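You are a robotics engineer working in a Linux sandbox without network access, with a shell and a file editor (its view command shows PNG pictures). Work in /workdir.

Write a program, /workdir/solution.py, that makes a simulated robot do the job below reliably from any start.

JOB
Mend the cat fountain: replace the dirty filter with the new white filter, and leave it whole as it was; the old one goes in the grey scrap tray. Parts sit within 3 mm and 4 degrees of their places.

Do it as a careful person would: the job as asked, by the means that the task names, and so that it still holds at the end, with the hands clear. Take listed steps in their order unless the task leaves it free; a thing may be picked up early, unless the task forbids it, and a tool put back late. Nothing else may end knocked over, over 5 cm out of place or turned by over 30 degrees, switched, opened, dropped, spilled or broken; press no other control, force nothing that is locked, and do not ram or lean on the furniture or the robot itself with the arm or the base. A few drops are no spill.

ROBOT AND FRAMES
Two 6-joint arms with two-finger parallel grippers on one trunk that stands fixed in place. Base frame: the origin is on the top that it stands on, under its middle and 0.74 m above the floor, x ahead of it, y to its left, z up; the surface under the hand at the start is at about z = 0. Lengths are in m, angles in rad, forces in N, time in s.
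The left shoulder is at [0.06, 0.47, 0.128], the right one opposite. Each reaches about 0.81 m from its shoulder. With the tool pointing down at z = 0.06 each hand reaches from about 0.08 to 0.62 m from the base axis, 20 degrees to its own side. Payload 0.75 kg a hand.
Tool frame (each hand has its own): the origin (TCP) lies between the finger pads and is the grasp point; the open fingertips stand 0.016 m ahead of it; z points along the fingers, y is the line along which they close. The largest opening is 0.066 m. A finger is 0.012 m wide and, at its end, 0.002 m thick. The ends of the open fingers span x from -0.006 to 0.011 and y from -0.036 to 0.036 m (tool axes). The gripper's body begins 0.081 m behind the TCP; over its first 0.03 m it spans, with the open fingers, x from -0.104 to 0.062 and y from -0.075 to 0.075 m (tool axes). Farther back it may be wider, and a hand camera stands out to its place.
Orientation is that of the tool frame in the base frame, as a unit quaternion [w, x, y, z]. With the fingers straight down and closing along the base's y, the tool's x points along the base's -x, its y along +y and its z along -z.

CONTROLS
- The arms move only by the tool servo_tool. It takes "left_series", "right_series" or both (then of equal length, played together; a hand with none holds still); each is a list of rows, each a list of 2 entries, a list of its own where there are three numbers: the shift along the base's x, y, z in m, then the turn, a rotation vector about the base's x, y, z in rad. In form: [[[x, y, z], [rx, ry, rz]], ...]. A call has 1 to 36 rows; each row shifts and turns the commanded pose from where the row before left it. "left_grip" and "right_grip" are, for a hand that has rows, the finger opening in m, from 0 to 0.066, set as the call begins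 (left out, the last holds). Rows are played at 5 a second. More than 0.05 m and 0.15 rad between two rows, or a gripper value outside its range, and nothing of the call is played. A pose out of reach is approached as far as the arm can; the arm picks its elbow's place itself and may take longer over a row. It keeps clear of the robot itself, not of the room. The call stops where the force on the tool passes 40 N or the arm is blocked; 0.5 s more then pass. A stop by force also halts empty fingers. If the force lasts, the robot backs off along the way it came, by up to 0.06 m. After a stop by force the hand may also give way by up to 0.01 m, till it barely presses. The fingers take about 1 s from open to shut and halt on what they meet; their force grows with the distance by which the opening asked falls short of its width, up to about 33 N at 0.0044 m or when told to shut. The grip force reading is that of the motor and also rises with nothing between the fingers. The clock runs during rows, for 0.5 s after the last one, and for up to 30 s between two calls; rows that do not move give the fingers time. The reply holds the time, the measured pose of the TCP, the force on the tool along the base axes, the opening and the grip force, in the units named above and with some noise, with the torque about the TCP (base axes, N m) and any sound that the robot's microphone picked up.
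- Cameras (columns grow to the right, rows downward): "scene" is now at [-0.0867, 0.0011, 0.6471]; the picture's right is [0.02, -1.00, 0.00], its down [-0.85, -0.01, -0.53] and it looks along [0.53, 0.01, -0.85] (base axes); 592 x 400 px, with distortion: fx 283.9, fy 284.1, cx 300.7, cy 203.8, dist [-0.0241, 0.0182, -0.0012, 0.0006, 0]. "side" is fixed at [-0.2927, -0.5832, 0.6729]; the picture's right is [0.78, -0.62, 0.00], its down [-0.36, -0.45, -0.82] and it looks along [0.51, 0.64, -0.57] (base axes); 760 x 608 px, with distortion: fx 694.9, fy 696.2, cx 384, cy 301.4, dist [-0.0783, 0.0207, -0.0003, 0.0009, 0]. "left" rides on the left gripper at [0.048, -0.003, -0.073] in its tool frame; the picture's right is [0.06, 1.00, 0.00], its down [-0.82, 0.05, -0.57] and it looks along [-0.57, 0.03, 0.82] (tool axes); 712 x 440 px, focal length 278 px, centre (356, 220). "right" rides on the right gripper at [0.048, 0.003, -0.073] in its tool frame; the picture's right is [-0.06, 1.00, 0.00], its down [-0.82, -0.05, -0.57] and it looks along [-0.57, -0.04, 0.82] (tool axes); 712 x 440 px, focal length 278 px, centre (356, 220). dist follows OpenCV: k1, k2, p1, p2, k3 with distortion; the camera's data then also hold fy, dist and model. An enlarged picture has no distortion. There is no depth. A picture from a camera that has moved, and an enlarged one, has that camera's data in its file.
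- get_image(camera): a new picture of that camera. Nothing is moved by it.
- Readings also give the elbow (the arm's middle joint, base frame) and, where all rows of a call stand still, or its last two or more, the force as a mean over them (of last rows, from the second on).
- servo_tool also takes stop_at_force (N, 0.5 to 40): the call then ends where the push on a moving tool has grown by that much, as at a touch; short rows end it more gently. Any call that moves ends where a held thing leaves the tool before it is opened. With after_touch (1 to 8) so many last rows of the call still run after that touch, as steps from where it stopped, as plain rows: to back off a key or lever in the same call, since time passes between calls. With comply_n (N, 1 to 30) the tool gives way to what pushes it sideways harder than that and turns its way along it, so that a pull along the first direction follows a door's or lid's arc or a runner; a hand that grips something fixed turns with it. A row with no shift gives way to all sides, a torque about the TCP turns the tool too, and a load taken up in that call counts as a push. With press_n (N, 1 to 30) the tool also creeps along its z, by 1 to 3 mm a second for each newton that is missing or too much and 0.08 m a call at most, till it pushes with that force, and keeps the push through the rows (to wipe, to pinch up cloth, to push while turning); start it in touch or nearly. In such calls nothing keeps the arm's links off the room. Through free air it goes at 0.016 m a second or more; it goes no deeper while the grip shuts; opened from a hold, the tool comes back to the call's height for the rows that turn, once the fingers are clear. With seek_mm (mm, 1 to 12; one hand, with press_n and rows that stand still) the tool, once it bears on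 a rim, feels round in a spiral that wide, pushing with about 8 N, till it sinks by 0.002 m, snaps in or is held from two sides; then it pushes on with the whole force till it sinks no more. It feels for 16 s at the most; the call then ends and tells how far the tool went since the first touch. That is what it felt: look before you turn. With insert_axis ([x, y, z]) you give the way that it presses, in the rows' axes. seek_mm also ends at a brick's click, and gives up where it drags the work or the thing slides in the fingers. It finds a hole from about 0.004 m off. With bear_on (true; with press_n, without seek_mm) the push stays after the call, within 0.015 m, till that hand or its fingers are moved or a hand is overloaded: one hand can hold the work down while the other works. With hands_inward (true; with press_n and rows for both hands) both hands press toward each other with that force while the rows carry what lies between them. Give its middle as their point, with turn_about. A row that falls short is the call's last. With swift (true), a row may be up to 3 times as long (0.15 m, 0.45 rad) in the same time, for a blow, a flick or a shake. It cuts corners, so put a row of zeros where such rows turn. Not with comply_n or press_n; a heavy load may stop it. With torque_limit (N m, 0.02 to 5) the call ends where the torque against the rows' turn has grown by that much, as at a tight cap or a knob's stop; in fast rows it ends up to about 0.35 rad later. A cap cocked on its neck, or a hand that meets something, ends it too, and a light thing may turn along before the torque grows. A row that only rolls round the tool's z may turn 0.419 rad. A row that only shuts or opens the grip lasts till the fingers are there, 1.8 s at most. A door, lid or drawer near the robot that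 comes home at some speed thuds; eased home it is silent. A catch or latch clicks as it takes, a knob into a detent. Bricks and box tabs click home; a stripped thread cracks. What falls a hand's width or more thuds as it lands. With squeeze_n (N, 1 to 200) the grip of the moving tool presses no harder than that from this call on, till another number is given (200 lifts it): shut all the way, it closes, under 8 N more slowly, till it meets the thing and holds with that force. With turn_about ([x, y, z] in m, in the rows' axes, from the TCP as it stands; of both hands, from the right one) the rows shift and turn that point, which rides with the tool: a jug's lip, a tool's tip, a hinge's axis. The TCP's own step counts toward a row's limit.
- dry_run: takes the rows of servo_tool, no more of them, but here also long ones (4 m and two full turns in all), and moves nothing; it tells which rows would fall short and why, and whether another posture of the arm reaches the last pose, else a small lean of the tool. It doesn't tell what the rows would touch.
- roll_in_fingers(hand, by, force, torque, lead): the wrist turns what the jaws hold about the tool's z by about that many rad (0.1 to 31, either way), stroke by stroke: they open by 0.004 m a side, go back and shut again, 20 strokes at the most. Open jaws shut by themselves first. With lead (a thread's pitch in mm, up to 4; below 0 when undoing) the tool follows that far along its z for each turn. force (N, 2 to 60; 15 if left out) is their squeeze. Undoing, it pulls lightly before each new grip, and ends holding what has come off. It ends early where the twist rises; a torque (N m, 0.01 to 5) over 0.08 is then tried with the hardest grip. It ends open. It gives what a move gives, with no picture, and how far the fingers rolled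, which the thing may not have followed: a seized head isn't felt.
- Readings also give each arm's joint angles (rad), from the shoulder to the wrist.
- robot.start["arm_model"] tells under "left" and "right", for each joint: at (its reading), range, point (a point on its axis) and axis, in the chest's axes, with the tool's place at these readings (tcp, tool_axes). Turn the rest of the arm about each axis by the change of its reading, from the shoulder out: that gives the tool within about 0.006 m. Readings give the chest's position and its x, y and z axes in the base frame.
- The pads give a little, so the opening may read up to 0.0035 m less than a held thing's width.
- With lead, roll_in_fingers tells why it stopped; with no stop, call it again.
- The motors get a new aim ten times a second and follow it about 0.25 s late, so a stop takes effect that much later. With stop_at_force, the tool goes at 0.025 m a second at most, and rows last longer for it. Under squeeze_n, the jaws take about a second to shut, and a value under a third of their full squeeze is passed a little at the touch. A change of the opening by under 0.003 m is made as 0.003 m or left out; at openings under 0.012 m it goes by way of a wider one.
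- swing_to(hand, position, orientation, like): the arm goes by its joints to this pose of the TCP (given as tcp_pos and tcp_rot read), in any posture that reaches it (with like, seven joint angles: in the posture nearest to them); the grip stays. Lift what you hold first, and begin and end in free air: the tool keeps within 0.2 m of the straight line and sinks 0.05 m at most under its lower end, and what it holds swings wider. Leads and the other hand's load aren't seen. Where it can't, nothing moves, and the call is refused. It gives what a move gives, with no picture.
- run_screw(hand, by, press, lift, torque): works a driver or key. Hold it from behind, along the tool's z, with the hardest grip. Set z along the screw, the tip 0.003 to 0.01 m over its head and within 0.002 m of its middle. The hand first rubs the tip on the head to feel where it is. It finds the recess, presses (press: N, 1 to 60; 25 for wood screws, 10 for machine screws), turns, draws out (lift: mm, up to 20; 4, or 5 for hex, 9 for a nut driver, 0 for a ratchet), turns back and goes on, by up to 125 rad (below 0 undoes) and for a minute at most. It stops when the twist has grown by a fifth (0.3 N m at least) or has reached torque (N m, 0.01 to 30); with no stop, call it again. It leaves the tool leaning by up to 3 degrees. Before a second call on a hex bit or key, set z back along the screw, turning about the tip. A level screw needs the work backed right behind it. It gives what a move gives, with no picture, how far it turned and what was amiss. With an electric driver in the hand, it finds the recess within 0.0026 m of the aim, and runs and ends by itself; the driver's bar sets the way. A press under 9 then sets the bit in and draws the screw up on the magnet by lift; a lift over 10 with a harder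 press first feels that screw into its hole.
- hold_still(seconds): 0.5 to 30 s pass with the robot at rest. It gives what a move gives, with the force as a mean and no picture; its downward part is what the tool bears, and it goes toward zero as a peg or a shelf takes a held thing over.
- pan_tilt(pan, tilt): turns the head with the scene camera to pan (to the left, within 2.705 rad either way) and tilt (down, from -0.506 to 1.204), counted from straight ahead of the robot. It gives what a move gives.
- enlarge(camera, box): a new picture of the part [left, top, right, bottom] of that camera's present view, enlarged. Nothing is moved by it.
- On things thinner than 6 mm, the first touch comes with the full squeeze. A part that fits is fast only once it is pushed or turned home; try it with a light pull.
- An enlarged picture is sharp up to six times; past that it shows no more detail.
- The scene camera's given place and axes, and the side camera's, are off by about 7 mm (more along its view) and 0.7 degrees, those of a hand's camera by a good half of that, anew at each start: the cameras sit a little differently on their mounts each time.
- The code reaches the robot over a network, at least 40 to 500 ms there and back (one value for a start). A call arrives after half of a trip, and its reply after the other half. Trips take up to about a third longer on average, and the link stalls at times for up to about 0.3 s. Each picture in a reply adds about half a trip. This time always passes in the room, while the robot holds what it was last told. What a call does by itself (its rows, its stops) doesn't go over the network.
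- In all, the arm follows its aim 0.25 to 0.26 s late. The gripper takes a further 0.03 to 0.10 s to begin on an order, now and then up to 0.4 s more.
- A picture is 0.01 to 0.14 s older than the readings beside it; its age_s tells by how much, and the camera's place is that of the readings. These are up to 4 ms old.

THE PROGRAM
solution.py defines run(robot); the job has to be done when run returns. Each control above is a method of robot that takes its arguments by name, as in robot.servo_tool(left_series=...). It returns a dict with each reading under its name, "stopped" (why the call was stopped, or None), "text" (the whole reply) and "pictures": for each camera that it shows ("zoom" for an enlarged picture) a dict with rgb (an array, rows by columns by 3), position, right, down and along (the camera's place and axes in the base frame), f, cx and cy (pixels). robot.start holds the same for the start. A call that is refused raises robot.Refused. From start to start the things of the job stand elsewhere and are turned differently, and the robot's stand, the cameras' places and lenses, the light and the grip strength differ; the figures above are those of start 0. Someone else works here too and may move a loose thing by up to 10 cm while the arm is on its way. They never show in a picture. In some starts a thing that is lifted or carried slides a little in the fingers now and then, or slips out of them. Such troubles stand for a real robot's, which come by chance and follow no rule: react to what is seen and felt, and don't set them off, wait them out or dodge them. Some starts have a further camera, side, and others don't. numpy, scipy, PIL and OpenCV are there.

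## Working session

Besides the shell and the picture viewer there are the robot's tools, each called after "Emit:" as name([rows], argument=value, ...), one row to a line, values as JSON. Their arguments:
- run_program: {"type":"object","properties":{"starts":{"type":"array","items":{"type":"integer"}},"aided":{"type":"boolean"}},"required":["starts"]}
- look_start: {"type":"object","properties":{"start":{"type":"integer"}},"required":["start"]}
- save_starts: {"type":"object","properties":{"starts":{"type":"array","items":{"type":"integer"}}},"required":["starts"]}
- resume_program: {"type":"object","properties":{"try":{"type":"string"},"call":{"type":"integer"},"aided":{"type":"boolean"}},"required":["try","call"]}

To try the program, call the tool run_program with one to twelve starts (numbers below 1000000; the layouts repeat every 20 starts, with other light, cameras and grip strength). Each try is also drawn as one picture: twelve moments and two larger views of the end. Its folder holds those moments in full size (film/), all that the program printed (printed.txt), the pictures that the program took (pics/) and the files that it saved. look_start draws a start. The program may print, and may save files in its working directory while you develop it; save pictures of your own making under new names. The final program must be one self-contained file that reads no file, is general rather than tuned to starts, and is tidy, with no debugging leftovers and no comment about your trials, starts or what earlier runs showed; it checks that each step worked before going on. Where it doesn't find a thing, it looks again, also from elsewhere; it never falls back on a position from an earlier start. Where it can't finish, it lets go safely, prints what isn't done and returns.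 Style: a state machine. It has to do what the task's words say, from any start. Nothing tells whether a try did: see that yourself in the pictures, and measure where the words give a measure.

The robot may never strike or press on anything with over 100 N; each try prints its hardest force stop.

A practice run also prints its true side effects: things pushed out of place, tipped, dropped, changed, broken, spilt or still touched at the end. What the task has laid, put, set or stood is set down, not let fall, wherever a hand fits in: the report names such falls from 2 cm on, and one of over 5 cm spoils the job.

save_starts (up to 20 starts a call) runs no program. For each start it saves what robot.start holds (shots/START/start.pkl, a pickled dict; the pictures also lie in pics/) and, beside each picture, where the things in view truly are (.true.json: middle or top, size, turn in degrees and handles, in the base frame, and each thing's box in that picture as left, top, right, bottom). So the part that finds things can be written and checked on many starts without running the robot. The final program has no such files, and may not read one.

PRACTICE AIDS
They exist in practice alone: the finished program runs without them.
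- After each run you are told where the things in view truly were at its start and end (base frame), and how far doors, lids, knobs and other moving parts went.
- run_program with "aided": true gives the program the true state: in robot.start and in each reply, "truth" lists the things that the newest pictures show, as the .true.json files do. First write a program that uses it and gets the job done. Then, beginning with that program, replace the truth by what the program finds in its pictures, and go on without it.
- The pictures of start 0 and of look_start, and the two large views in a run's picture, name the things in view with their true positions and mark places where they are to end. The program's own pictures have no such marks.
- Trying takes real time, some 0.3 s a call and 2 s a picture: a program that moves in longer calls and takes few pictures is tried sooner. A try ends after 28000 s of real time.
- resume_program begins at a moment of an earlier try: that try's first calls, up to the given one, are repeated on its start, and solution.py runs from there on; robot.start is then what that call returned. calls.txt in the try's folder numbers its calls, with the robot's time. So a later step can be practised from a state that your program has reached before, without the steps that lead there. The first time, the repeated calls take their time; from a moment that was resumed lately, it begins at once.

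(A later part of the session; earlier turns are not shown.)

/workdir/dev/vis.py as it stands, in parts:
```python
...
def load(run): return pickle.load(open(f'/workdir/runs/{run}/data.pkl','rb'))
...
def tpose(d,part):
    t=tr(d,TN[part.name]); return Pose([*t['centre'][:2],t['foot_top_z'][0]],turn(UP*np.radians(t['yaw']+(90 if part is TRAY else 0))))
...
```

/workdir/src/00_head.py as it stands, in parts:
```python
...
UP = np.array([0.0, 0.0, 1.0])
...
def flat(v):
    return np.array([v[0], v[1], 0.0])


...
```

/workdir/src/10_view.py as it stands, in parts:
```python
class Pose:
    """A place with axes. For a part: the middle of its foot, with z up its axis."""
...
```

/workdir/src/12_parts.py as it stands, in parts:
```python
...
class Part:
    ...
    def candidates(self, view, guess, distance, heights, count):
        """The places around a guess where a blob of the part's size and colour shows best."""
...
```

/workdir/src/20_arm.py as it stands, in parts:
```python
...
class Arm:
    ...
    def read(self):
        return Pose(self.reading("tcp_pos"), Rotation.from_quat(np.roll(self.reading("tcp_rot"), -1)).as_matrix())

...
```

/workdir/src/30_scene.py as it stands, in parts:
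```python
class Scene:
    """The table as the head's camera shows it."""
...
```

```bash
cd /workdir; cat src/20_arm.py src/30_scene.py
```

```text
class Setback(Exception):
    """A step did not work out."""


class Link:
    """The robot, with its latest readings."""

    def __init__(self, robot):
        self.robot, self.state = robot, dict(robot.start)

    def call(self, control, **arguments):
        reply = getattr(self.robot, control)(**arguments)
        self.state.update(reply)
        return reply

    def picture(self, camera):
        return self.call("get_image", camera=camera)["pictures"][camera]


class Arm:
    """One arm with its camera, and moves that allow for its joints' friction and softness.

    Poses are those of the real hand: the read position, and the read axes turned by a skew that is
    learnt from seeing level things.
    """

    JOINTS = [0, 1, 3, 4, 5, 6]
    DEAD_BAND = np.array([0.0017, 0.016, 0.0055, 0.0012, 0.0027, 0.0025])
    STIFFNESS = np.array([145.0, 250.0, 400.0, 40.0, 90.0, 20.0])
    RESOLUTION = np.array([0.0005, 0.0012, 0.0012, 0.003, 0.002, 0.006])
    LINK, HAND, STRETCH = 0.303, 0.2, 0.592

    def __init__(self, link, name):
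        self.link, self.name = link, name
        self.side = 1 if name == "left" else -1
        model = link.robot.start["arm_model"][name]
        chest = np.array(link.state["chest position"])
        self.home_joints = np.array(model["at"])[self.JOINTS]
        self.points = np.array(model["point"])[self.JOINTS] + chest
        self.joint_axes = [unit(a) for a in np.array(model["axis"])[self.JOINTS]]
        self.home = Pose(model["tcp"] + chest, Rotation.from_matrix(np.array(model["tool_axes"]).T).as_matrix())
        self.shoulder = self.points[1]
        self.aim = self.read
        self.slack_down, self.slack_up = -self.DEAD_BAND, self.DEAD_BAND
        self.skew = np.eye(3)
        self.given_mount = self.mount = None

    def reading(self, what):
        return self.link.state[f"{self.name}_{what}"]

    @property
    def read(self):
        return Pose(self.reading("tcp_pos"), Rotation.from_quat(np.roll(self.reading("tcp_rot"), -1)).as_matrix())

    @property
    def tool(self):
        return self.read @ Pose(ZERO, self.skew)

    @property
    def joints(self):
        return self.inverse(self.read, np.array(self.reading("joint angles"))[self.JOINTS])

    def forward(self, q):
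        """The tool's pose and the Jacobian at joint angles q."""
        frame, axes, points = Pose(ZERO), [], []
        for axis, point, angle in zip(self.joint_axes, self.points, q - self.home_joints):
            axes.append(frame.rot @ axis)
            points.append(frame(point))
            step = turn(axes[-1] * angle)
            frame = Pose(points[-1] - step @ points[-1], step) @ frame
        tool = frame @ self.home
        return tool, np.vstack([np.cross(axes, tool.pos - np.array(points)).T, np.transpose(axes)])

    def inverse(self, pose, q):
        for _ in range(25):
            tool, jac = self.forward(q)
            error = np.r_[pose.pos - tool.pos, turn_vector(pose.rot @ tool.rot.T)]
            if np.abs(error).max() < 2e-5:
                break
            q = q + np.clip(np.linalg.solve(jac.T @ jac + 1e-4 * np.eye(6), jac.T @ error), -0.4, 0.4)
        return q

    def heading_to(self, point):
        return np.arctan2(point[1] - self.shoulder[1], point[0] - self.shoulder[0])

    def distance_to(self, point):
        return np.linalg.norm(flat(point - self.shoulder))

    def reaches(self, pose):
        """Whether a pose leaves the elbow bent, and the wrist bent and clear of the shoulder."""
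        wrist = pose.pos - self.HAND * pose.axis - self.shoulder
        distance, out = np.linalg.norm(wrist), np.linalg.norm(flat(wrist))
        if distance > self.STRETCH or out < 0.08 or wrist @ flat(pose.pos - self.shoulder) < 0:
            return False
        slope = np.arctan2(wrist[2], out) - np.arccos(distance / (2 * self.LINK))
        forearm = flat(wrist) / out * np.cos(slope) + UP * np.sin(slope)
        return forearm @ pose.axis < np.cos(0.33) and pose.axis[2] < forearm[2]

    def drawn_in(self, pose):
        """The pose, moved towards the shoulder if it lies beyond the arm's stretch."""
        wrist = pose.pos - self.HAND * pose.axis - self.shoulder
        room = np.sqrt((self.STRETCH + 0.007) ** 2 - wrist[2] ** 2)
        return pose.shifted(flat(wrist) * min(room / np.linalg.norm(flat(wrist)) - 1, 0))

    def play(self, aims, **options):
        """Send commanded poses as rows."""
        rows = []
        for aim in aims:
            shift, spin = aim.pos - self.aim.pos, turn_vector(aim.rot @ self.aim.rot.T)
            parts = int(max(np.linalg.norm(shift) / 0.048, np.linalg.norm(spin) / 0.145)) + 1
            rows += [[(shift / parts).tolist(), (spin / parts).tolist()]] * parts
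            self.aim = aim
        for first in range(0, len(rows), 36):
            reply = self.link.call("servo_tool", **{f"{self.name}_series": rows[first:first + 36]}, **options)
            if reply["stopped"]:
                self.aim = self.read
                raise Setback(f"the {self.name} arm {reply['stopped']}")
        return reply

    def slack(self):
        """How far each joint's command lies beyond the joint."""
        q = self.joints
        return self.inverse(self.aim, q) - q

    def move(self, target, step=0.03, free=True, opening=None):
        """A straight move that eases out. In free air it learns the slack at which each joint slides."""
        start, first = self.read, self.joints
        shift, spin = target.pos - start.pos, turn_vector(target.rot @ self.skew.T @ start.rot.T)
        count = int(1.5 * max(np.linalg.norm(shift) / step, np.linalg.norm(spin) / 0.12)) + 1
        q, anchor, sense, slack, aims = first, first, np.zeros(6), self.slack(), []
        for share in 1 - np.linspace(1, 0, count + 1)[1:] ** 1.5:
            q = self.inverse(self.drawn_in(Pose(start.pos + share * shift, turn(share * spin) @ start.rot)), q)
            moving = np.abs(q - anchor) > self.RESOLUTION
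            sense, anchor = np.where(moving, np.sign(q - anchor), sense), np.where(moving, q, anchor)
            slack = np.select([sense > 0, sense < 0], [self.slack_up, self.slack_down], slack)
            aims.append(self.forward(q + slack)[0])
        self.play(aims + aims[-1:] * 2, **({} if opening is None else {f"{self.name}_grip": opening}))
        if free:
            change = np.clip(self.slack() - slack, -self.DEAD_BAND - 0.004, self.DEAD_BAND + 0.004) * np.abs(sense)
            width = self.slack_up - self.slack_down
            if np.linalg.norm(shift) < 0.04:
                wider = np.clip(width + change * sense, self.DEAD_BAND, 3 * self.DEAD_BAND) - width
            else:
                wider = np.zeros(6)
            self.slack_up = self.slack_up + change + wider * (sense < 0)
            self.slack_down = self.slack_down + change - wider * (sense > 0)

    def travel(self, target, height, **options):
        """Go up to a height, across, and down to the target."""
        here = self.tool
        if here.pos[2] < height - 0.01:
            self.move(Pose(at_height(here.pos, height), here.rot), step=0.02)
        if target.pos[2] < height - 0.01:
            self.move(Pose(at_height(target.pos, height), target.rot), **options)
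        self.move(target, **options)

    def sink_to(self, target, heights):
        """Come down on a target by way of heights above it, so that the joints slide steadily at the end."""
        for height in heights:
            self.move(target.shifted(UP * height), step=0.01)

    def feel_down(self, target, heights):
        """Sink through heights above a target till something bears the tool; gives the height reached, or None."""
        unborne = self.reading("force")[2]
        for height in heights:
            self.move(target.shifted(UP * height), step=0.006, free=False)
            reached = self.tool.pos[2] - target.pos[2]
            lag, push = reached - height, self.reading("force")[2] - unborne
            if lag > 0.0055 or (lag > 0.002 and push > 8):
                return reached
        return None

    def push(self, force, upright=0.0):
        """Add a force to what the tool exerts. With upright, that share of its give is kept to the force's line."""
        q = self.inverse(self.aim, self.joints)
        jac = self.forward(q)[1]
        give = jac @ (jac[:3].T @ force / self.STIFFNESS)
        straight = np.r_[force / (force @ np.linalg.solve(jac[:3] / self.STIFFNESS @ jac[:3].T, force)) * (force @ force), ZERO]
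        change = (1 - upright) * give + upright * straight
        return self.play([self.aim.nudged(change * share) for share in (1 / 3, 2 / 3, 1)])

    def relax(self):
        """Stop pressing."""
        self.play([self.forward(self.joints + (self.slack_up + self.slack_down) / 2)[0]] * 2)

    def grip(self, opening):
        self.play([self.aim], **{f"{self.name}_grip": opening})

    def calibrate(self):
        """Find the camera's real mount from where the open fingers show; tells whether they showed well."""
        picture = self.link.picture(self.name)
        self.given_mount = self.read.inverse() @ camera_of(picture)
        shift, clarity = find_fingers(View(picture, self.given_mount))
        self.mount = self.given_mount.shifted(-shift)
        return clarity > 0.7

    def look(self):
        picture = self.link.picture(self.name)
        read = camera_of(picture) @ self.given_mount.inverse()
        return View(picture, read @ Pose(ZERO, self.skew) @ self.mount)

    def level_by(self, pose):
        """Correct the skew by a thing that is known to stand level; gives its corrected pose."""
        tool, righting = self.tool, turn_between(pose.axis, UP)
        self.skew = self.read.rot.T @ righting @ tool.rot
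        return Pose(tool.pos + righting @ (pose.pos - tool.pos), righting @ pose.rot)


class Scene:
    """The table as the head's camera shows it."""

    MIDDLE = np.array([0.25, 0.0, 0.0])
    POLE = np.array([0.02, 0.0, 0.0])

    def __init__(self, link):
        self.link = link
        self.view = View(link.robot.start["pictures"]["scene"])
        self.head = tuple(link.state["head pan, tilt"])
        self.places = {}

    def refresh(self):
        self.view = View(self.link.picture("scene"))

    def turn_head(self, pan, tilt):
        self.link.call("pan_tilt", pan=pan, tilt=tilt)
        self.refresh()

    def close_up(self, point, half_height):
        """An enlarged picture around a point, or None if the point is out of view."""
        view = self.view
        middle = view.project(point)
        if not view.within(middle):
            return None
        half = half_height * view.focal[0] / view.camera.local(point)[2] * view.size / view.size[1]
        box = np.r_[np.maximum(middle - half, 0), np.minimum(middle + half, view.size)]
        return View(self.link.call("enlarge", camera="scene", box=box.round().astype(int).tolist())["pictures"]["zoom"])

    def confirm(self, part, guess):
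        """Look closely for a part around a guess; notes and gives its pose, or None."""
        view = self.close_up(guess(UP * part.blob[3]), part.radius + 0.04)
        pose = view and part.locate(view, guess, 0.03, tilt_spread=0.02, height_spread=0.012)
        if not pose or pose.share < 0.5 or pose.support < 45 or abs(pose.pos[2] - guess.pos[2]) > 0.03:
            return None
        self.places[part] = Pose(at_height(pose.pos, guess.pos[2]), turn(UP * pose.yaw))
        return self.places[part]

    def search(self, part, height):
        """Look over the whole table for a part that stands at a height, turning the head if need be."""
        found = None
        for head in (self.head, (0.0, 1.2), (0.8, 1.0), (-0.8, 1.0)):
            self.refresh() if head is self.head else self.turn_head(*head)
            guesses = part.candidates(self.view, Pose(self.MIDDLE + UP * height), 0.55, [0.0], 3)
            found = next(filter(None, (self.confirm(part, guess) for guess in guesses)), None)
            if found:
                break
        if head is not self.head:
            self.turn_head(*self.head)
        return found

    def free_spots(self, part, taken):
        """Spots of bare table where a part and the hand have room, each with the room to spare."""
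        spots = np.stack(np.meshgrid(np.arange(0.06, 0.46, 0.01), np.arange(-0.5, 0.505, 0.01), [0.0]), -1).reshape(-1, 3)
        room = np.linalg.norm(spots - self.POLE, axis=1) - 0.14
        for thing, place in taken:
            needed = 0.16 if thing is TANK else thing.radius + max(part.radius, 0.05)
            room = np.minimum(room, np.linalg.norm(spots - flat(place.pos), axis=1) - max(needed, thing.radius + part.radius))

        def wood(points):
            pixels = self.view.project(points)
            return np.where(self.view.within(pixels), self.view.sample("wood", pixels), -1)

        radius = max(part.radius, 0.06)
        usual = np.percentile(wood(spots), 70)
        for margin in (0.0, 0.02):
            ring = np.concatenate([spokes_of(24) * (radius + margin), spokes_of(12) * radius / 2, [ZERO]])
            bare = np.all(wood(spots[:, None] + ring) > 0.6 * usual, 1)
            room = np.where(bare, room, np.minimum(room, margin))
        return spots[room > 0.015], room[room > 0.015]
```

```bash
cd /workdir; cat dev/dbg.py dev/vis.py dev/out.sh dev/sheet.py; cat dev/e12.py; ls shots/0 shots/0/pics; cat shots/0/pics/*scene*.true.json
```

```text
import pickle
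np.set_printoptions(precision=4, suppress=True, linewidth=200)
def truth(link,name):
    for t in link.state.get('truth',[]):
        if t['name']==name: return t
def tstr(link,*names):
    return ' | '.join(f"{t['name'][:7]} {t['centre']} y{t['yaw']:.0f} t{t['tilt']}" for t in link.state.get('truth',[]) if 'centre' in t and any(n in t['name'] for n in names))
DATA=[]
def snap(link,cam,tag,box=None):
    r=link.call('get_image',camera=cam) if box is None else link.call('enlarge',camera=cam,box=[int(x) for x in box])
    p=r['pictures'][cam if box is None else 'zoom']
    DATA.append(dict(tag=tag,cam=cam,pic=p,truth=r.get('truth'),state={k:v for k,v in link.state.items() if k not in('pictures','text','truth')}))
    return p
def dump(): pickle.dump(DATA,open('data.pkl','wb'))
def zoom(link,cam,tag,p,half):
    P=link.robot.start['pictures'].get(cam) if cam in('scene','side') else None
    if P is None: P=snap(link,cam,tag+'_full')
    v=View(P); u=v.project(np.array(p)); H,W=P['rgb'].shape[:2]; hh=half*P['f']/((np.array(p)-v.position)@v.axes[2]); hw=hh*W/H
    return snap(link,cam,tag,[max(0,u[0]-hw),max(0,u[1]-hh),min(W,u[0]+hw),min(H,u[1]+hh)])
import sys,pickle,glob,json,os,time
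for f in ('00_head','10_view','12_parts'): exec(open(f'/workdir/src/{f}.py').read())
np.set_printoptions(precision=4,suppress=True,linewidth=200)
def load(run): return pickle.load(open(f'/workdir/runs/{run}/data.pkl','rb'))
def tr(d,name):
    for t in d['truth'] or []:
        if t['name']==name: return t
TN={'dish':'teal dish','tank':'fountain tank','daisy':'daisy spout','dirty filter':'dirty filter','white filter':'white filter','scrap tray':'grey scrap tray'}
def tpose(d,part):
    t=tr(d,TN[part.name]); return Pose([*t['centre'][:2],t['foot_top_z'][0]],turn(UP*np.radians(t['yaw']+(90 if part is TRAY else 0))))
def draw(view,pose,model,im=None,S=2,span=3):
    if im is None: im=cv2.resize(view.rgb.astype(np.uint8)[:,:,::-1].copy(),None,fx=S,fy=S,interpolation=cv2.INTER_CUBIC)
    for e in model(pose.local(view.camera.pos)):
        px=view.project(pose(e.points))
        for p in px[view.unhidden(px)]: cv2.circle(im,tuple(((p+0.5)*S-0.5).round().astype(int)),1,(0,0,255),-1)
        P,n,px,_=find_edges(view,pose,e,span)
        for p in px: cv2.circle(im,tuple(((p+0.5)*S-0.5).round().astype(int)),1,(0,255,0),-1)
    return im
def grid(ims,cols,W=640,H=400,out='pics/a.png'):
    ims=[cv2.resize(i,(W,H),interpolation=cv2.INTER_AREA) for i in ims]
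    while len(ims)%cols: ims.append(ims[0]*0)
    cv2.imwrite(out,np.vstack([np.hstack(ims[i:i+cols]) for i in range(0,len(ims),cols)]))
def toolpose(st,h): return Pose(st[h+'_tcp_pos'],Rotation.from_quat(np.roll(st[h+'_tcp_rot'],-1)).as_matrix())
#!/bin/bash
# prints printed.txt of the newest tries
n=$(ls /workdir/runs | tail -1 | cut -d_ -f1)
for d in /workdir/runs/${1:-$n}_*; do echo "== $d"; cat $d/printed.txt; done
import sys,pickle,cv2,numpy as np
run=sys.argv[1]; D=pickle.load(open(f'runs/{run}/data.pkl','rb'))
if len(sys.argv)==2:
    print(' '.join(f"{i}:{d['tag']}/{d['cam']}" for i,d in enumerate(D))); sys.exit()
cols=int(sys.argv[2]); W=int(sys.argv[3]); ims=[]
for i in map(int,sys.argv[4:]):
    im=D[i]['pic']['rgb'][:,:,::-1]; im=cv2.resize(im,(W,int(im.shape[0]*W/im.shape[1])),interpolation=cv2.INTER_AREA)
    cv2.putText(im,f"{i} {D[i]['tag']}",(5,18),0,0.55,(0,0,255),2); ims.append(im)
rows=[]
for i in range(0,len(ims),cols):
    g=ims[i:i+cols]; H=max(x.shape[0] for x in g)
    g=[np.pad(x,((0,H-x.shape[0]),(0,0),(0,0))) for x in g]
    while len(g)<cols: g.append(np.zeros_like(g[0]))
    rows.append(np.hstack(g))
cv2.imwrite('pics/a.png',np.vstack(rows))
def run(robot):
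    if 'arm_model' not in robot.start:
        S=pickle.load(open('/workdir/shots/6/start.pkl','rb')); 
        r=robot.hold_still(seconds=0.5); S.update({k:v for k,v in r.items() if k!='pictures'}); robot.start=S
    link=Link(robot)
    L,Rr=Arm(link,'left'),Arm(link,'right')
    def T(n): return np.array(truth(link,n)['centre'])
    def go(a,p,R=None,n=2,**k):
        for i in range(n):
            a.move(p,R,**k)
            if np.linalg.norm(a.pos-p)<0.0015: break
    def look(): link.call('get_image',camera='scene')
    def approach(a,p,tag,lean=18):
        R=tool_axes(a.heading_to(p),np.radians(lean)); u=unit(flat(p-a.shoulder))
        a.move(at_height(a.pos,0.22)); a.move(at_height(p-0.07*u,0.22),R)
        a.move(p-0.07*u+UP*0.08,R); snap(link,a.name,tag+'_look')
        go(a,p+UP*0.04,R); snap(link,a.name,tag+'_hover')
        go(a,p,R,step=0.012); a.grip(0.0); snap(link,a.name,tag+'_grip'); print(tag,a.pos,a.reading('opening'))
    look()
    c=flat(T('fountain tank')); R=tool_axes(L.heading_to(c),np.radians(18)); u=unit(flat(c-L.shoulder)); t=np.cross(UP,u)
    def put(name,z0,zs,d=ZERO):
        L.move(at_height(L.pos,0.2),step=0.012); snap(link,'left',name+'_held'); L.move(c+UP*0.2,R); look()
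        off=T(name)-L.pos; p=flat(T('fountain tank')-off)+d
        for z in z0: L.move(p+UP*z,R,step=0.008)
        snap(link,'left',name+'_above'); zoom(link,'scene',name+'_above',c+UP*0.09,0.125); print(name,tstr(link,name,'tank'))
        for z in zs:
            r=L.move(p+UP*z,R,step=0.005); print('   ',z,((L.pos-p-UP*z)*1e3).round(1),L.reading('force'),tstr(link,name,'tank'),[l for l in r['text'].split('\n') if 'ound' in l or 'lick' in l])
            if L.pos[2]>z+0.012: break
    for k in range(12):
        r=L.move(L.pos+UP*0.008,rest=0); print(L.pos,L.reading('opening'),L.reading('finger_force'),L.reading('force'),tstr(link,'dish'),r['stopped'])
        if r['stopped']: break
    if L.reading('opening')<0.02:
        L.grip(0.066); approach(L,flat(T('teal dish'))+UP*0.034,'dish')
    put('teal dish',(0.19,0.18,0.17),(0.155,0.145,0.135,0.125,0.115,0.11),0.002*t); L.grip(0.066); L.move(at_height(L.pos,0.175),step=0.012); snap(link,'left','dish_in')
    approach(L,flat(T('daisy spout'))+UP*0.031,'daisy')
    put('daisy spout',(0.19,0.18,0.17),(0.16,0.155,0.15,0.145),0.001*t)
    snap(link,'left','daisy_touch')
    for i in range(14):
        r=L.push(-UP*3); print('press',L.pos,L.reading('force'),tstr(link,'daisy','tank'),truth(link,'daisy spout')['foot_top_z'],[l for l in r['text'].split('\n') if 'ound' in l or 'lick' in l],r['stopped'])
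        print([l for l in r['text'].split('\n') if not l.startswith(('left','right','chest','head','time'))])
        if L.reading('force')[2]>30 or r['stopped']: break
    L.move(L.pos); print(L.pos,L.reading('force'))
    for i in range(3):
        r=L.push(UP*3); print('pull',L.pos,L.reading('force'),tstr(link,'daisy','tank'))
    snap(link,'left','daisy_pressed')
    L.move(L.pos); L.grip(0.066); L.move(L.pos+UP*0.04,step=0.01); snap(link,'left','daisy_in'); L.move(L.pos+UP*0.1-0.1*u)
    print(link.state['truth'])
    dump()
shots/0:
pics
start.pkl

shots/0/pics:
000_left.json
000_left.png
000_left.true.json
000_right.json
000_right.png
000_right.true.json
000_scene.json
000_scene.png
000_scene.true.json
000_side.json
000_side.png
000_side.true.json
{"time_s": 0.0, "things": [{"name": "fountain tank", "centre": [0.243, 0.066, 0.064], "size": [0.17, 0.17, 0.127], "yaw": -91.0, "tilt": 0, "foot_top_z": [0.0, 0.127], "box": [238, 220, 307, 259]}, {"name": "white filter", "centre": [0.285, 0.265, 0.016], "size": [0.124, 0.124, 0.031], "yaw": -62.0, "tilt": 0, "foot_top_z": [0.0, 0.031], "box": [174, 193, 223, 236]}, {"name": "teal dish", "centre": [0.243, 0.066, 0.098], "size": [0.172, 0.172, 0.034], "yaw": -91.0, "tilt": 0, "foot_top_z": [0.081, 0.115], "box": [232, 180, 307, 247]}, {"name": "daisy spout", "centre": [0.243, 0.066, 0.131], "size": [0.056, 0.056, 0.028], "yaw": -91.0, "tilt": 0, "foot_top_z": [0.117, 0.145], "box": [256, 193, 282, 215]}, {"name": "scrap", "top": [0.286, -0.25, 0.004], "size": [0.176, 0.166], "yaw": -90.0}, {"name": "grey scrap tray", "centre": [0.286, -0.25, 0.018], "size": [0.19, 0.18, 0.035], "yaw": -90.0, "tilt": 0, "foot_top_z": [0.0, 0.035], "box": [355, 181, 440, 245]}, {"name": "leaflet", "centre": [0.536, 0.062, 0.133], "size": [0.42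, 0.193, 0.265], "yaw": -91.0, "tilt": 0, "foot_top_z": [0.0, 0.265], "box": [198, 52, 355, 170]}]}
```

View /workdir/start0/pics/000_scene.png

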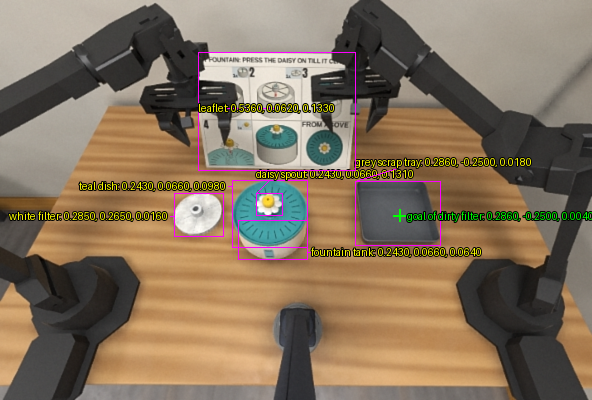

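View /workdir/start0/pics/000_side.png

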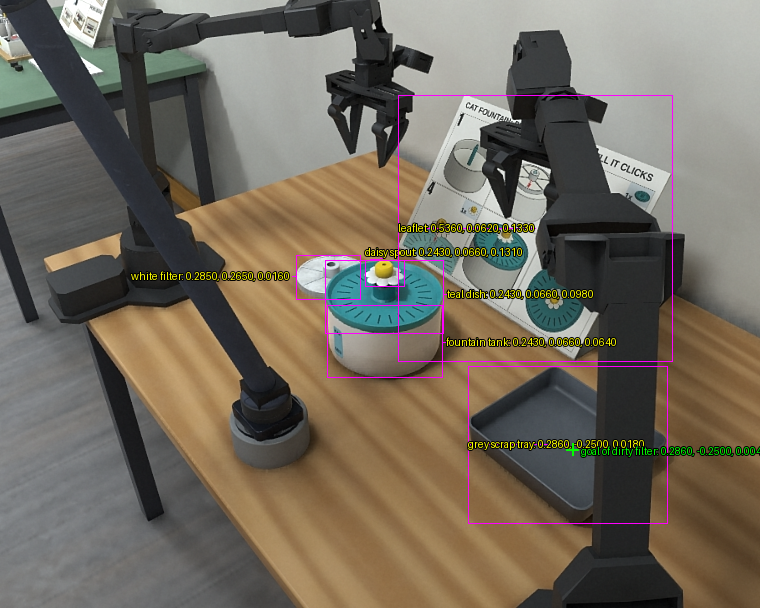

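```bash
cd /workdir; cat dev/e10.py; echo ------; cat dev/e11.py; echo -----; cat runs/012_start6/printed.txt | cut -c1-260 | head -80
```

```text
def run(robot):
    if 'arm_model' not in robot.start:
        S=pickle.load(open('/workdir/shots/6/start.pkl','rb')); 
        r=robot.hold_still(seconds=0.5); S.update({k:v for k,v in r.items() if k!='pictures'}); robot.start=S
    link=Link(robot)
    L,Rr=Arm(link,'left'),Arm(link,'right')
    def T(n): return np.array(truth(link,n)['centre'])
    def go(a,p,R=None,n=2,**k):
        for i in range(n):
            a.move(p,R,**k)
            if np.linalg.norm(a.pos-p)<0.0015: break
    def look(): link.call('get_image',camera='scene')
    def approach(a,p,tag,lean=18):
        R=tool_axes(a.heading_to(p),np.radians(lean)); u=unit(flat(p-a.shoulder))
        a.move(at_height(a.pos,0.22)); a.move(at_height(p-0.07*u,0.22),R)
        a.move(p-0.07*u+UP*0.08,R); snap(link,a.name,tag+'_look')
        go(a,p+UP*0.04,R); snap(link,a.name,tag+'_hover')
        go(a,p,R,step=0.012); a.grip(0.0); snap(link,a.name,tag+'_grip'); print(tag,a.pos,a.reading('opening'))
    look()
    c=flat(T('fountain tank')); R=tool_axes(L.heading_to(c),np.radians(18)); u=unit(flat(c-L.shoulder)); t=np.cross(UP,u)
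    L.move(c+UP*0.2,R); go(L,c+UP*0.165,R); snap(link,'left','ref165'); go(L,c+UP*0.145,R); snap(link,'left','ref145')
    approach(L,flat(T('white filter'))+UP*0.034,'white')
    L.move(at_height(L.pos,0.185),step=0.012); snap(link,'left','white_held'); L.move(c+UP*0.185,R); look()
    for name,d in (('+t',t),('-t',-t),('+u',u),('-u',-u),('+z',UP),('-z',-UP*0.5))*2:
        L.move(c+UP*0.18+0.03*d,R); L.move(c+UP*0.18,R,step=0.01)
        e=(T('white filter')-L.pos)*1e3
        print(name,'read err',((L.pos-c-UP*0.18)*1e3).round(1),'true-read u,t,z',np.array([e@u,e@t,e[2]]).round(1),tstr(link,'white'))
    off=T('white filter')-L.pos
    for d in (0*u,0.003*t,0.005*t,0.007*t,0.005*u,-0.005*u,-0.007*u):
        p=c-flat(off)+d
        L.move(p+UP*0.18,R); go(L,p+UP*0.155,R,n=3); print('offset',d*1e3,'true',((T('white filter')-T('fountain tank'))*1e3).round(0))
        if not d.any(): snap(link,'left','white_above'); zoom(link,'scene','white_above',c+UP*0.09,0.125)
        for z in (0.145,0.137,0.129,0.12,0.105,0.09,0.083):
            L.move(p+UP*z,R,step=0.005); print('   ',z,((L.pos-p-UP*z)*1e3).round(1),L.reading('force'),tstr(link,'white','tank'))
            if L.pos[2]>z+0.009: break
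        if d[0]!=(-0.007*u)[0]: L.move(at_height(L.pos,0.17),step=0.01)
    dump()
------
def run(robot):
    if 'arm_model' not in robot.start:
        S=pickle.load(open('/workdir/shots/6/start.pkl','rb')); 
        r=robot.hold_still(seconds=0.5); S.update({k:v for k,v in r.items() if k!='pictures'}); robot.start=S
    link=Link(robot)
    L,Rr=Arm(link,'left'),Arm(link,'right')
    def T(n): return np.array(truth(link,n)['centre'])
    def go(a,p,R=None,n=2,**k):
        for i in range(n):
            a.move(p,R,**k)
            if np.linalg.norm(a.pos-p)<0.0015: break
    def look(): link.call('get_image',camera='scene')
    def approach(a,p,tag,lean=18):
        R=tool_axes(a.heading_to(p),np.radians(lean)); u=unit(flat(p-a.shoulder))
        a.move(at_height(a.pos,0.22)); a.move(at_height(p-0.07*u,0.22),R)
        a.move(p-0.07*u+UP*0.08,R); snap(link,a.name,tag+'_look')
        go(a,p+UP*0.04,R); snap(link,a.name,tag+'_hover')
        go(a,p,R,step=0.012); a.grip(0.0); snap(link,a.name,tag+'_grip'); print(tag,a.pos,a.reading('opening'))
    look()
    c=flat(T('fountain tank')); R=tool_axes(L.heading_to(c),np.radians(18)); u=unit(flat(c-L.shoulder)); t=np.cross(UP,u)
    def put(name,z0,zs,d=ZERO):
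        L.move(at_height(L.pos,0.2),step=0.012); snap(link,'left',name+'_held'); L.move(c+UP*0.2,R); look()
        off=T(name)-L.pos; p=flat(T('fountain tank')-off)+d
        for z in z0: L.move(p+UP*z,R,step=0.008)
        snap(link,'left',name+'_above'); zoom(link,'scene',name+'_above',c+UP*0.09,0.125); print(name,tstr(link,name,'tank'))
        for z in zs:
            r=L.move(p+UP*z,R,step=0.005); print('   ',z,((L.pos-p-UP*z)*1e3).round(1),L.reading('force'),tstr(link,name,'tank'),[l for l in r['text'].split('\n') if 'ound' in l or 'lick' in l])
            if L.pos[2]>z+0.012: break
    approach(L,flat(T('white filter'))+UP*0.034,'white')
    put('white filter',(0.18,0.17,0.16),(0.145,0.129,0.105,0.09,0.083)); L.grip(0.05); L.move(at_height(L.pos,0.15),step=0.012); L.grip(0.066); snap(link,'left','white_in'); L.move(at_height(L.pos,0.2)); zoom(link,'scene','white_in',c+UP*0.09,0.125)
    approach(L,flat(T('teal dish'))+UP*0.037,'dish')
    put('teal dish',(0.19,0.18,0.17),(0.155,0.145,0.135,0.125,0.115,0.11),0.002*t); L.grip(0.066); L.move(at_height(L.pos,0.175),step=0.012); snap(link,'left','dish_in')
    approach(L,flat(T('daisy spout'))+UP*0.031,'daisy')
    put('daisy spout',(0.19,0.18,0.17),(0.16,0.155,0.15,0.145),0.001*t)
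    snap(link,'left','daisy_touch')
    for i in range(14):
        r=L.push(-UP*3); print('press',L.pos,L.reading('force'),tstr(link,'daisy','tank'),truth(link,'daisy spout')['foot_top_z'],[l for l in r['text'].split('\n') if 'ound' in l or 'lick' in l],r['stopped'])
        if 'lick' in r['text'] or r['stopped']: print(r['text'][:1500],list(r)); break
    snap(link,'left','daisy_pressed')
    L.move(L.pos); L.grip(0.066); L.move(L.pos+UP*0.04,step=0.01); snap(link,'left','daisy_in'); L.move(L.pos+UP*0.1-0.1*u)
    print(link.state['truth'])
    dump()
-----
daisy [0.2574 0.0837 0.1485] 0.0255
[0.2395 0.0331 0.1116] fountai [0.257, 0.085, 0.064] y-89 t0 | teal di [0.257, 0.086, 0.098] y-89 t0
press [0.2388 0.0335 0.1113] [-0.6, -1.6, 9.1] fountai [0.257, 0.085, 0.064] y-89 t0 | teal di [0.257, 0.086, 0.098] y-89 t0
press [0.2389 0.0334 0.1112] [1.5, 0.8, 14.0] fountai [0.257, 0.085, 0.064] y-89 t0 | teal di [0.257, 0.086, 0.098] y-89 t0
press [0.2389 0.0333 0.1111] [0.8, 3.3, 17.2] fountai [0.257, 0.085, 0.064] y-89 t0 | teal di [0.257, 0.086, 0.098] y-89 t0
press [0.2386 0.0333 0.1111] [1.4, 4.4, 20.4] fountai [0.257, 0.085, 0.064] y-89 t0 | teal di [0.257, 0.085, 0.098] y-89 t0
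pull [0.2575 0.0833 0.1485] [-2.4, 4.9, -5.4] [0.2386 0.0332 0.1111] [2.1, 2.1, 22.5] fountai [0.257, 0.085, 0.064] y-89 t0 | teal di [0.257, 0.085, 0.098] y-89 t0
pull [0.2572 0.0832 0.1483] [-0.9, 3.4, -0.9] [0.2386 0.0331 0.1111] [1.7, 1.2, 22.9] fountai [0.257, 0.085, 0.064] y-89 t0 | teal di [0.257, 0.085, 0.098] y-89 t0
pull [0.2571 0.0831 0.1484] [-2.2, 4.4, -1.9] [0.2389 0.0329 0.111 ] [1.5, -0.3, 23.9] fountai [0.257, 0.085, 0.064] y-89 t0 | teal di [0.257, 0.085, 0.098] y-89 t0
pull [0.2572 0.0829 0.1485] [-2.3, 4.2, -6.9] [0.2389 0.0328 0.111 ] [1.2, -1.2, 24.2] fountai [0.257, 0.085, 0.064] y-89 t0 | teal di [0.257, 0.085, 0.098] y-89 t0
pull [0.2572 0.0828 0.1485] [-1.0, 5.4, -10.0] [0.2389 0.0327 0.111 ] [1.7, -2.2, 24.6] fountai [0.257, 0.084, 0.064] y-89 t0 | teal di [0.257, 0.085, 0.098] y-89 t0
pull [0.2576 0.0823 0.1486] [-1.4, 4.8, -7.4] [0.2389 0.0326 0.111 ] [-0.1, -3.7, 26.9] fountai [0.257, 0.084, 0.064] y-89 t0 | teal di [0.257, 0.085, 0.098] y-89 t0
pull [0.2576 0.0821 0.1488] [-2.0, 4.9, -13.3] [0.239  0.0324 0.111 ] [0.9, -4.0, 26.2] fountai [0.257, 0.084, 0.064] y-89 t1 | teal di [0.257, 0.084, 0.098] y-89 t1
pull [0.2576 0.0818 0.1489] [-1.9, 6.1, -18.4] [0.2388 0.0324 0.111 ] [-0.1, -5.6, 27.1] fountai [0.257, 0.084, 0.064] y-89 t1 | teal di [0.257, 0.084, 0.098] y-89 t1
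pull [0.2606 0.0755 0.1616] [0.6, -0.8, -2.8] [0.2385 0.0323 0.111 ] [0.5, -0.4, 23.6] fountai [0.257, 0.085, 0.064] y-89 t0 | teal di [0.256, 0.084, 0.098] y-89 t0
fountai [0.257, 0.085, 0.064] y-89 t0 | teal di [0.256, 0.084, 0.098] y-89 t0
placed daisy s [0.078, 0.153, 0.016] y-109 t12
dish [0.2563 0.0846 0.116 ] 0.0309
placed teal di [0.168, 0.274, 0.017] y-86 t0
dirty [0.2564 0.0846 0.0879] 0.027
fountai [0.257, 0.085, 0.064] y-89 t0 | dirty f [0.257, 0.083, 0.153] y-88 t0
placed dirty f [0.128, -0.073, 0.016] y-107 t0
```

```bash
cd /workdir; cat dev/t5.py; python3 - <<'E'
import pickle,json,numpy as np
for s in range(20):
    S=pickle.load(open(f'shots/{s}/start.pkl','rb'))
    T=json.load(open(f'shots/{s}/pics/000_scene.true.json'))['things']
    d={t['name']:t for t in T}
    g=lambda n:(d[n]['centre'][:2],d[n]['yaw']) if n in d else None
    print(s,'tank',g('fountain tank'),'white',g('white filter'),'tray',g('grey scrap tray'),'leaf',g('leaflet'),'Lsh',np.round(np.array(S['arm_model']['left']['point'][1])+S['chest position'],3),S['head pan, tilt'],list(S['pictures']))
print(S.keys()); print(S['arm_model']['left'])
E
```

```text
exec(open('dev/vis.py').read())
A,B,C=load('012_start6'),load('014_start6'),load('015_start6')
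J=[(DISH,A,i) for i in (0,1,7,8,11,12,13,17,22,23,26,27,28,29,30)]+[(DISH,B,i) for i in (8,9,10)]+[(DISH,C,i) for i in (0,1,3,4,9,13,14)]
J+=[(TANK,A,i) for i in (31,34,35,43,44,45,46,39,27)]+[(TANK,B,i) for i in (5,6,7)]+[(TANK,C,3)]
J+=[(NEW,A,i) for i in (4,5)]+[(NEW,B,i) for i in (0,1,2,3,4,5,6,7)]+[(OLD,A,i) for i in (31,34,35,38,39,41,42)]
J+=[(DAISY,A,i) for i in (2,7,8,11,14,18,19)]+[(DAISY,B,i) for i in (15,16,17,18,19,23)]+[(DAISY,C,i) for i in (9,13,14)]+[(TRAY,A,6)]
rng=np.random.default_rng(0)
if __name__=='__main__':
  for part,D,i in J:
    if len(sys.argv)>1 and sys.argv[1] not in part.name: continue
    v=View(D[i]['pic']); t=tpose(D[i],part); out=[]; t0=time.time()
    for k in range(4):
        g=Pose(t.pos+rng.uniform(-1,1,3)*[0.015,0.015,0.008],turn(np.r_[rng.normal(size=2)*0.04,0])@turn(UP*rng.uniform(-3,3)))
        p=part.locate(v,g,0.03); out.append(p)
    b=max(out,key=lambda p:p.support)
    print(part.name[:6],D[i]['tag'][:14],D[i]['cam'],((b.pos-t.pos)*1e3).round(1),np.degrees(b.axis[:2]).round(1),'yaw',round(np.degrees(wrap(b.yaw-t.yaw,part.period or 1e-6)),1),b.support,'share',[round(p.share,2) for p in out],'dev',[round(float(np.linalg.norm(p.pos-b.pos))*1e3,1) for p in out],round((time.time()-t0)/4,2))
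0 tank ([0.243, 0.066], -91.0) white ([0.285, 0.265], -62.0) tray ([0.286, -0.25], -90.0) leaf ([0.536, 0.062], -91.0) Lsh [0.06  0.47  0.128] [0.016, 1.011] ['scene', 'right', 'left', 'side']
1 tank ([0.264, 0.022], -86.0) white ([0.267, 0.262], -94.0) tray ([0.321, -0.286], -90.0) leaf ([0.557, 0.041], -86.0) Lsh [0.06  0.47  0.128] [-0.014, 0.983] ['scene', 'right', 'left', 'side']
2 tank ([0.286, 0.013], -100.0) white ([0.286, 0.26], -125.0) tray ([0.321, -0.286], -90.0) leaf ([0.575, -0.04], -100.0) Lsh [0.06  0.47  0.128] [-0.113, 1.007] ['scene', 'right', 'left', 'side']
3 tank ([0.187, 0.108], -99.0) white ([0.288, 0.334], -92.0) tray ([0.25, -0.215], -90.0) leaf ([0.477, 0.06], -99.0) Lsh [0.06  0.47  0.128] [0.185, 1.141] ['scene', 'right', 'left', 'side']
4 tank ([0.23, -0.004], -98.0) white ([0.323, 0.201], -98.0) tray ([0.25, -0.286], -90.0) leaf ([0.521, -0.043], -98.0) Lsh [0.06  0.47  0.128] [-0.031, 1.075] ['scene', 'right', 'left', 'side']
5 tank ([0.312, -0.001], -92.0) white ([0.283, 0.241], -94.0) tray ([0.321, -0.286], -90.0) leaf ([0.605, -0.014], -92.0) Lsh [0.06  0.47  0.128] [-0.045, 1.009] ['scene', 'right', 'left', 'side']
6 tank ([0.257, 0.085], -89.0) white ([0.33, 0.322], -82.0) tray ([0.321, -0.215], -90.0) leaf ([0.55, 0.092], -89.0) Lsh [0.06  0.47  0.128] [0.12, 1.084] ['scene', 'right', 'left', 'side']
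7 tank ([0.22, 0.06], -81.0) white ([0.15, 0.297], -76.0) tray ([0.25, -0.215], -90.0) leaf ([0.51, 0.107], -81.0) Lsh [0.06  0.47  0.128] [0.223, 1.026] ['scene', 'right', 'left', 'side']
8 tank ([0.216, -0.113], -85.0) white ([0.142, 0.1], -112.0) tray ([0.286, -0.392], -90.0) leaf ([0.508, -0.087], -85.0) Lsh [0.06  0.47  0.128] [-0.501, 1.051] ['scene', 'right', 'left', 'side']
9 tank ([0.226, 0.179], -91.0) white ([0.276, 0.326], -90.0) tray ([0.286, -0.179], -90.0) leaf ([0.52, 0.175], -91.0) Lsh [0.06  0.47  0.128] [0.12, 0.965] ['scene', 'right', 'left', 'side']
10 tank ([0.242, -0.02], -76.0) white ([0.311, 0.219], -90.0) tray ([0.321, -0.286], -90.0) leaf ([0.527, 0.049], -76.0) Lsh [0.06  0.47  0.128] [-0.019, 1.063] ['scene', 'right', 'left', 'side']
11 tank ([0.231, -0.06], -81.0) white ([0.255, 0.217], -79.0) tray ([0.286, -0.321], -90.0) leaf ([0.521, -0.015], -81.0) Lsh [0.06  0.47  0.128] [-0.143, 1.049] ['scene', 'right', 'left', 'side']
12 tank ([0.22, 0.151], -93.0) white ([0.187, 0.347], -106.0) tray ([0.286, -0.179], -90.0) leaf ([0.513, 0.138], -93.0) Lsh [0.06  0.47  0.128] [0.178, 0.937] ['scene', 'right', 'left', 'side']
13 tank ([0.215, 0.086], -99.0) white ([0.304, 0.263], -83.0) tray ([0.321, -0.286], -90.0) leaf ([0.506, 0.043], -99.0) Lsh [0.06  0.47  0.128] [-0.141, 1.049] ['scene', 'right', 'left', 'side']
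14 tank ([0.26, 0.063], -92.0) white ([0.19, 0.283], -76.0) tray ([0.321, -0.215], -90.0) leaf ([0.554, 0.05], -92.0) Lsh [0.06  0.47  0.128] [0.037, 0.902] ['scene', 'right', 'left', 'side']
15 tank ([0.258, 0.048], -99.0) white ([0.311, 0.219], -90.0) tray ([0.321, -0.286], -90.0) leaf ([0.548, 0.004], -99.0) Lsh [0.06  0.47  0.128] [-0.023, 1.044] ['scene', 'right', 'left', 'side']
16 tank ([0.189, 0.073], -104.0) white ([0.272, 0.237], -75.0) tray ([0.25, -0.286], -90.0) leaf ([0.474, 0.004], -104.0) Lsh [0.06  0.47  0.128] [-0.112, 1.04] ['scene', 'right', 'left', 'side']
17 tank ([0.259, 0.024], -78.0) white ([0.26, 0.252], -123.0) tray ([0.321, -0.286], -90.0) leaf ([0.547, 0.083], -78.0) Lsh [0.06  0.47  0.128] [0.016, 1.04] ['scene', 'right', 'left', 'side']
18 tank ([0.284, -0.003], -92.0) white ([0.281, 0.258], -57.0) tray ([0.321, -0.286], -90.0) leaf ([0.577, -0.013], -92.0) Lsh [0.06  0.47  0.128] [0.054, 1.051] ['scene', 'right', 'left', 'side']
19 tank ([0.25, -0.08], -81.0) white ([0.142, 0.118], -80.0) tray ([0.286, -0.392], -90.0) leaf ([0.54, -0.036], -81.0) Lsh [0.06  0.47  0.128] [-0.349, 1.197] ['scene', 'right', 'left', 'side']
dict_keys(['stopped', 'text', 'time_s', 'left_tcp_pos', 'left_tcp_rot', 'left_force', 'left_torque', 'left_opening', 'left_finger_force', 'left_joint angles', 'left_elbow', 'right_tcp_pos', 'right_tcp_rot', 'right_force', 'right_torque', 'right_opening', 'right_finger_force', 'right_joint angles', 'right_elbow', 'chest position', 'chest axes', 'head pan, tilt', 'pictures', 'arm_model'])
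{'at': [-0.00262, -0.35221, 0.0, 1.65091, 0.00035, 1.8497, -0.00332], 'range': [[-3.05433, 3.05433], [-1.81514, 1.22173], [0.0, 0.0], [0.03491, 3.10669], [-3.05433, 3.05433], [-1.8326, 2.19911], [-3.05433, 3.05433]], 'point': [[0.06, 0.47, -0.048], [0.06, 0.47, 0.0], [0.06, 0.47, 0.0], [0.0124, 0.4699, 0.3022], [0.2051, 0.4704, 0.3559], [0.3014, 0.4706, 0.3828], [0.3007, 0.4706, 0.278]], 'axis': [[0.0, 0.0, -1.0], [-0.0026, 1.0, 0.0], [0.0, 0.0, 0.0], [-0.0026, 1.0, 0.0], [-0.9632, -0.0025, -0.2686], [-0.0025, 1.0, -0.0003], [0.007, 0.0003, 1.0]], 'slides': [False, False, False, False, False, False, False], 'tcp': [0.3001, 0.4706, 0.183], 'tool_axes': [[-1.0, 0.0, 0.0062], [0.0, 1.0, -0.0003], [-0.0062, -0.0003, -1.0]]}
```

```bash
cd /workdir; cat dev/e9.py; cat > dev/ts.py <<'E'
# offline: whole-table search on the saved starts (close-ups are cut from the full picture)
exec(open('dev/vis.py').read())
for f in ('20_arm','30_scene'): exec(open(f'/workdir/src/{f}.py').read())
class FakeLink:
    def __init__(s,S): s.robot=type('R',(),{})(); s.robot.start=S; s.state=dict(S)
for s in range(20):
    S=pickle.load(open(f'shots/{s}/start.pkl','rb'))
    T={'truth':json.load(open(f'shots/{s}/pics/000_scene.true.json'))['things']}
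    sc=Scene(FakeLink(S)); out=[]
    for part,h in ((DISH,0.081),(NEW,0),(TRAY,0)):
        t0=time.time()
        c=list(part.candidates(sc.view,Pose(sc.MIDDLE+UP*h),0.55,[0.0],3))
        try: t=tpose(T,part); out.append(f"{part.name[:5]} {[int(np.linalg.norm(flat(g.pos-t.pos))*1e3) for g in c]} {time.time()-t0:.1f}s")
        except Exception as e: out.append(part.name+' none')
    print(s,*out,sep=' | ')
E
python3 dev/ts.py
```

```text
def run(robot):
    link=Link(robot)
    L,Rr=Arm(link,'left'),Arm(link,'right')
    def T(n): return np.array(truth(link,n)['centre'])
    def both(tag,p,half):
        zoom(link,'scene',tag,p,half); zoom(link,'side',tag,p,half*0.8)
    def go(a,p,R=None,n=2,**k):
        for i in range(n):
            a.move(p,R,**k)
            if np.linalg.norm(a.pos-p)<0.0015: break
    def approach(a,p,tag,lean=18):
        R=tool_axes(a.heading_to(p),np.radians(lean)); u=unit(flat(p-a.shoulder))
        a.move(at_height(a.pos,0.22)); a.move(at_height(p-0.07*u,0.22),R)
        a.move(p-0.07*u+UP*0.08,R); snap(link,a.name,tag+'_look')
        go(a,p+UP*0.04,R); snap(link,a.name,tag+'_hover'); zoom(link,a.name,tag+'_hoverz',p,0.045)
        go(a,p,R,step=0.012); a.grip(0.0); snap(link,a.name,tag+'_grip'); print(tag,a.pos,a.reading('opening'))
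    def carry(a,p,tag,lean=18):
        R=tool_axes(a.heading_to(p),np.radians(lean))
        a.move(at_height(a.pos,0.185),step=0.012); snap(link,a.name,tag+'_held'); a.move(at_height(p,0.185),R); a.move(p+UP*0.02,R); go(a,p,R,step=0.008,n=1)
        print('placed',tstr(link,tag)); a.grip(0.066); a.move(a.pos+UP*0.06)
    c=flat(T('fountain tank'))
    both('whole',c+UP*0.08,0.11); both('daisy',c+UP*0.12,0.05); both('white',T('white filter'),0.07)
    zoom(link,'scene','tray',T('grey scrap tray'),0.13)
    approach(L,c+UP*0.148,'daisy')
    u=unit(flat(c-Rr.shoulder)); Ro=tool_axes(Rr.heading_to(c),np.radians(45),np.pi/2)
    p=c-0.057*u+UP*0.11
    Rr.move(p-0.1*u+UP*0.1,Ro); snap(link,'right','holder_look'); Rr.grip(0.0); go(Rr,p+UP*0.02,Ro); snap(link,'right','holder_hover')
    Rr.move(p-UP*0.003,Ro,step=0.006); print(Rr.pos,tstr(link,'dish','tank'))
    for i in range(4):
        Rr.push(-UP*5); print('press',Rr.pos,Rr.reading('force'),tstr(link,'dish','tank'))
    z=L.pos[2]
    for i in range(12):
        L.push(UP*3); print('pull',L.pos,L.reading('force'),Rr.pos,Rr.reading('force'),tstr(link,'dish','tank'))
        if L.pos[2]>z+0.003: break
    L.move(L.pos+UP*0.03,step=0.008); snap(link,'left','daisy_off'); both('daisy_off',c+UP*0.13,0.05); 
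    Rr.move(Rr.pos+UP*0.03,step=0.01); snap(link,'right','daisy_off'); Rr.move(p-0.2*u+UP*0.12,tool_axes(Rr.heading_to(c),np.radians(20))); Rr.grip(0.066)
    print(tstr(link,'dish','tank'))
    carry(L,np.array([0.08,0.15,0.031]),'daisy'); snap(link,'left','daisy_table'); L.move(L.pos+UP*0.12)
    both('nodaisy',c+UP*0.1,0.06)
    approach(L,c+UP*0.118,'dish')
    L.move(at_height(L.pos,0.175),step=0.012); both('dish_above',c+UP*0.09,0.125)
    carry(L,np.array([0.17,0.275,0.037]),'dish'); snap(link,'left','dish_table'); L.move(L.pos+UP*0.1)
    both('dirty',c+UP*0.07,0.1); snap(link,'scene','all')
    approach(L,flat(T('dirty filter'))+UP*0.089,'dirty')
    L.move(at_height(L.pos,0.175),step=0.012); both('dirty_above',c+UP*0.09,0.125); print(tstr(link,'dirty','tank'))
    carry(L,np.array([0.13,-0.07,0.034]),'dirty'); snap(link,'left','dirty_table');
    L.move(at_height(L.pos,0.22)); u=unit(flat(c-L.shoulder)); R=tool_axes(L.heading_to(c),np.radians(18))
    L.move(c-0.07*u+UP*0.2,R); snap(link,'left','empty_look'); L.move(c+UP*0.175,R); snap(link,'left','empty_hover');L.move(c-0.2*u+UP*0.22,R)
    both('empty',c+UP*0.07,0.1); both('stem',c+UP*0.1,0.04); snap(link,'scene','all')
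    dump()
0 | dish [8, 505, 484] 0.5s | white [7, 437, 347] 0.5s | scrap [9, 312, 38] 0.5s
1 | dish [6, 241, 264] 0.4s | white [10, 363, 649] 0.5s | scrap [6, 289, 318] 0.4s
2 | dish [2, 229, 533] 0.4s | white [6, 665, 561] 0.4s | scrap [276, 313, 3] 0.4s
3 | dish [11, 246, 324] 0.3s | white [20, 301, 579] 0.3s | scrap [314, 343, 18] 0.5s
4 | dish [4, 226, 252] 0.5s | white [1, 448, 525] 0.3s | scrap [6, 264, 301] 0.3s
5 | dish [15, 243, 539] 0.4s | white [17, 378, 619] 0.4s | scrap [2, 272, 312] 0.4s
6 | dish [18, 225, 288] 0.4s | white [19, 583, 265] 0.4s | scrap [23, 279, 313] 0.3s
7 | dish [2, 250, 235] 0.4s | white [5, 612, 546] 0.3s | scrap [11, 265, 290] 0.3s
8 | dish [16, 248, 238] 0.3s | white [14, 416, 654] 0.4s | scrap [237, 256, 14] 0.4s
9 | dish [9, 339, 412] 0.3s | white [6, 507, 475] 0.4s | scrap [17, 351, 379] 0.4s
10 | dish [10, 252, 429] 0.5s | white [13, 534, 243] 0.3s | scrap [15, 242, 285] 0.4s
11 | dish [4, 249, 477] 0.4s | white [3, 367, 482] 0.4s | scrap [8, 234, 257] 0.4s
12 | dish [5, 228, 312] 0.4s | white [10, 601, 404] 0.4s | scrap [14, 322, 355] 0.6s
13 | dish [1, 396, 230] 0.4s | white [3, 426, 304] 0.4s | scrap [14, 376, 393] 0.4s
14 | dish [8, 491, 470] 0.4s | white [12, 513, 429] 0.4s | scrap [261, 300, 301] 0.4s
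15 | dish [19, 404, 508] 0.4s | white [17, 447, 568] 0.4s | scrap [27, 309, 342] 0.4s
16 | dish [11, 362, 511] 0.6s | white [5, 497, 457] 0.7s | scrap [17, 357, 378] 0.4s
17 | dish [12, 448, 280] 0.6s | white [17, 464, 430] 0.4s | scrap [19, 291, 331] 0.3s
18 | dish [8, 253, 232] 0.4s | white [8, 413, 373] 0.4s | scrap [12, 258, 300] 0.4s
19 | dish [2, 242, 247] 0.4s | white [2, 584, 201] 0.4s | scrap [12, 280, 317] 0.4s
```

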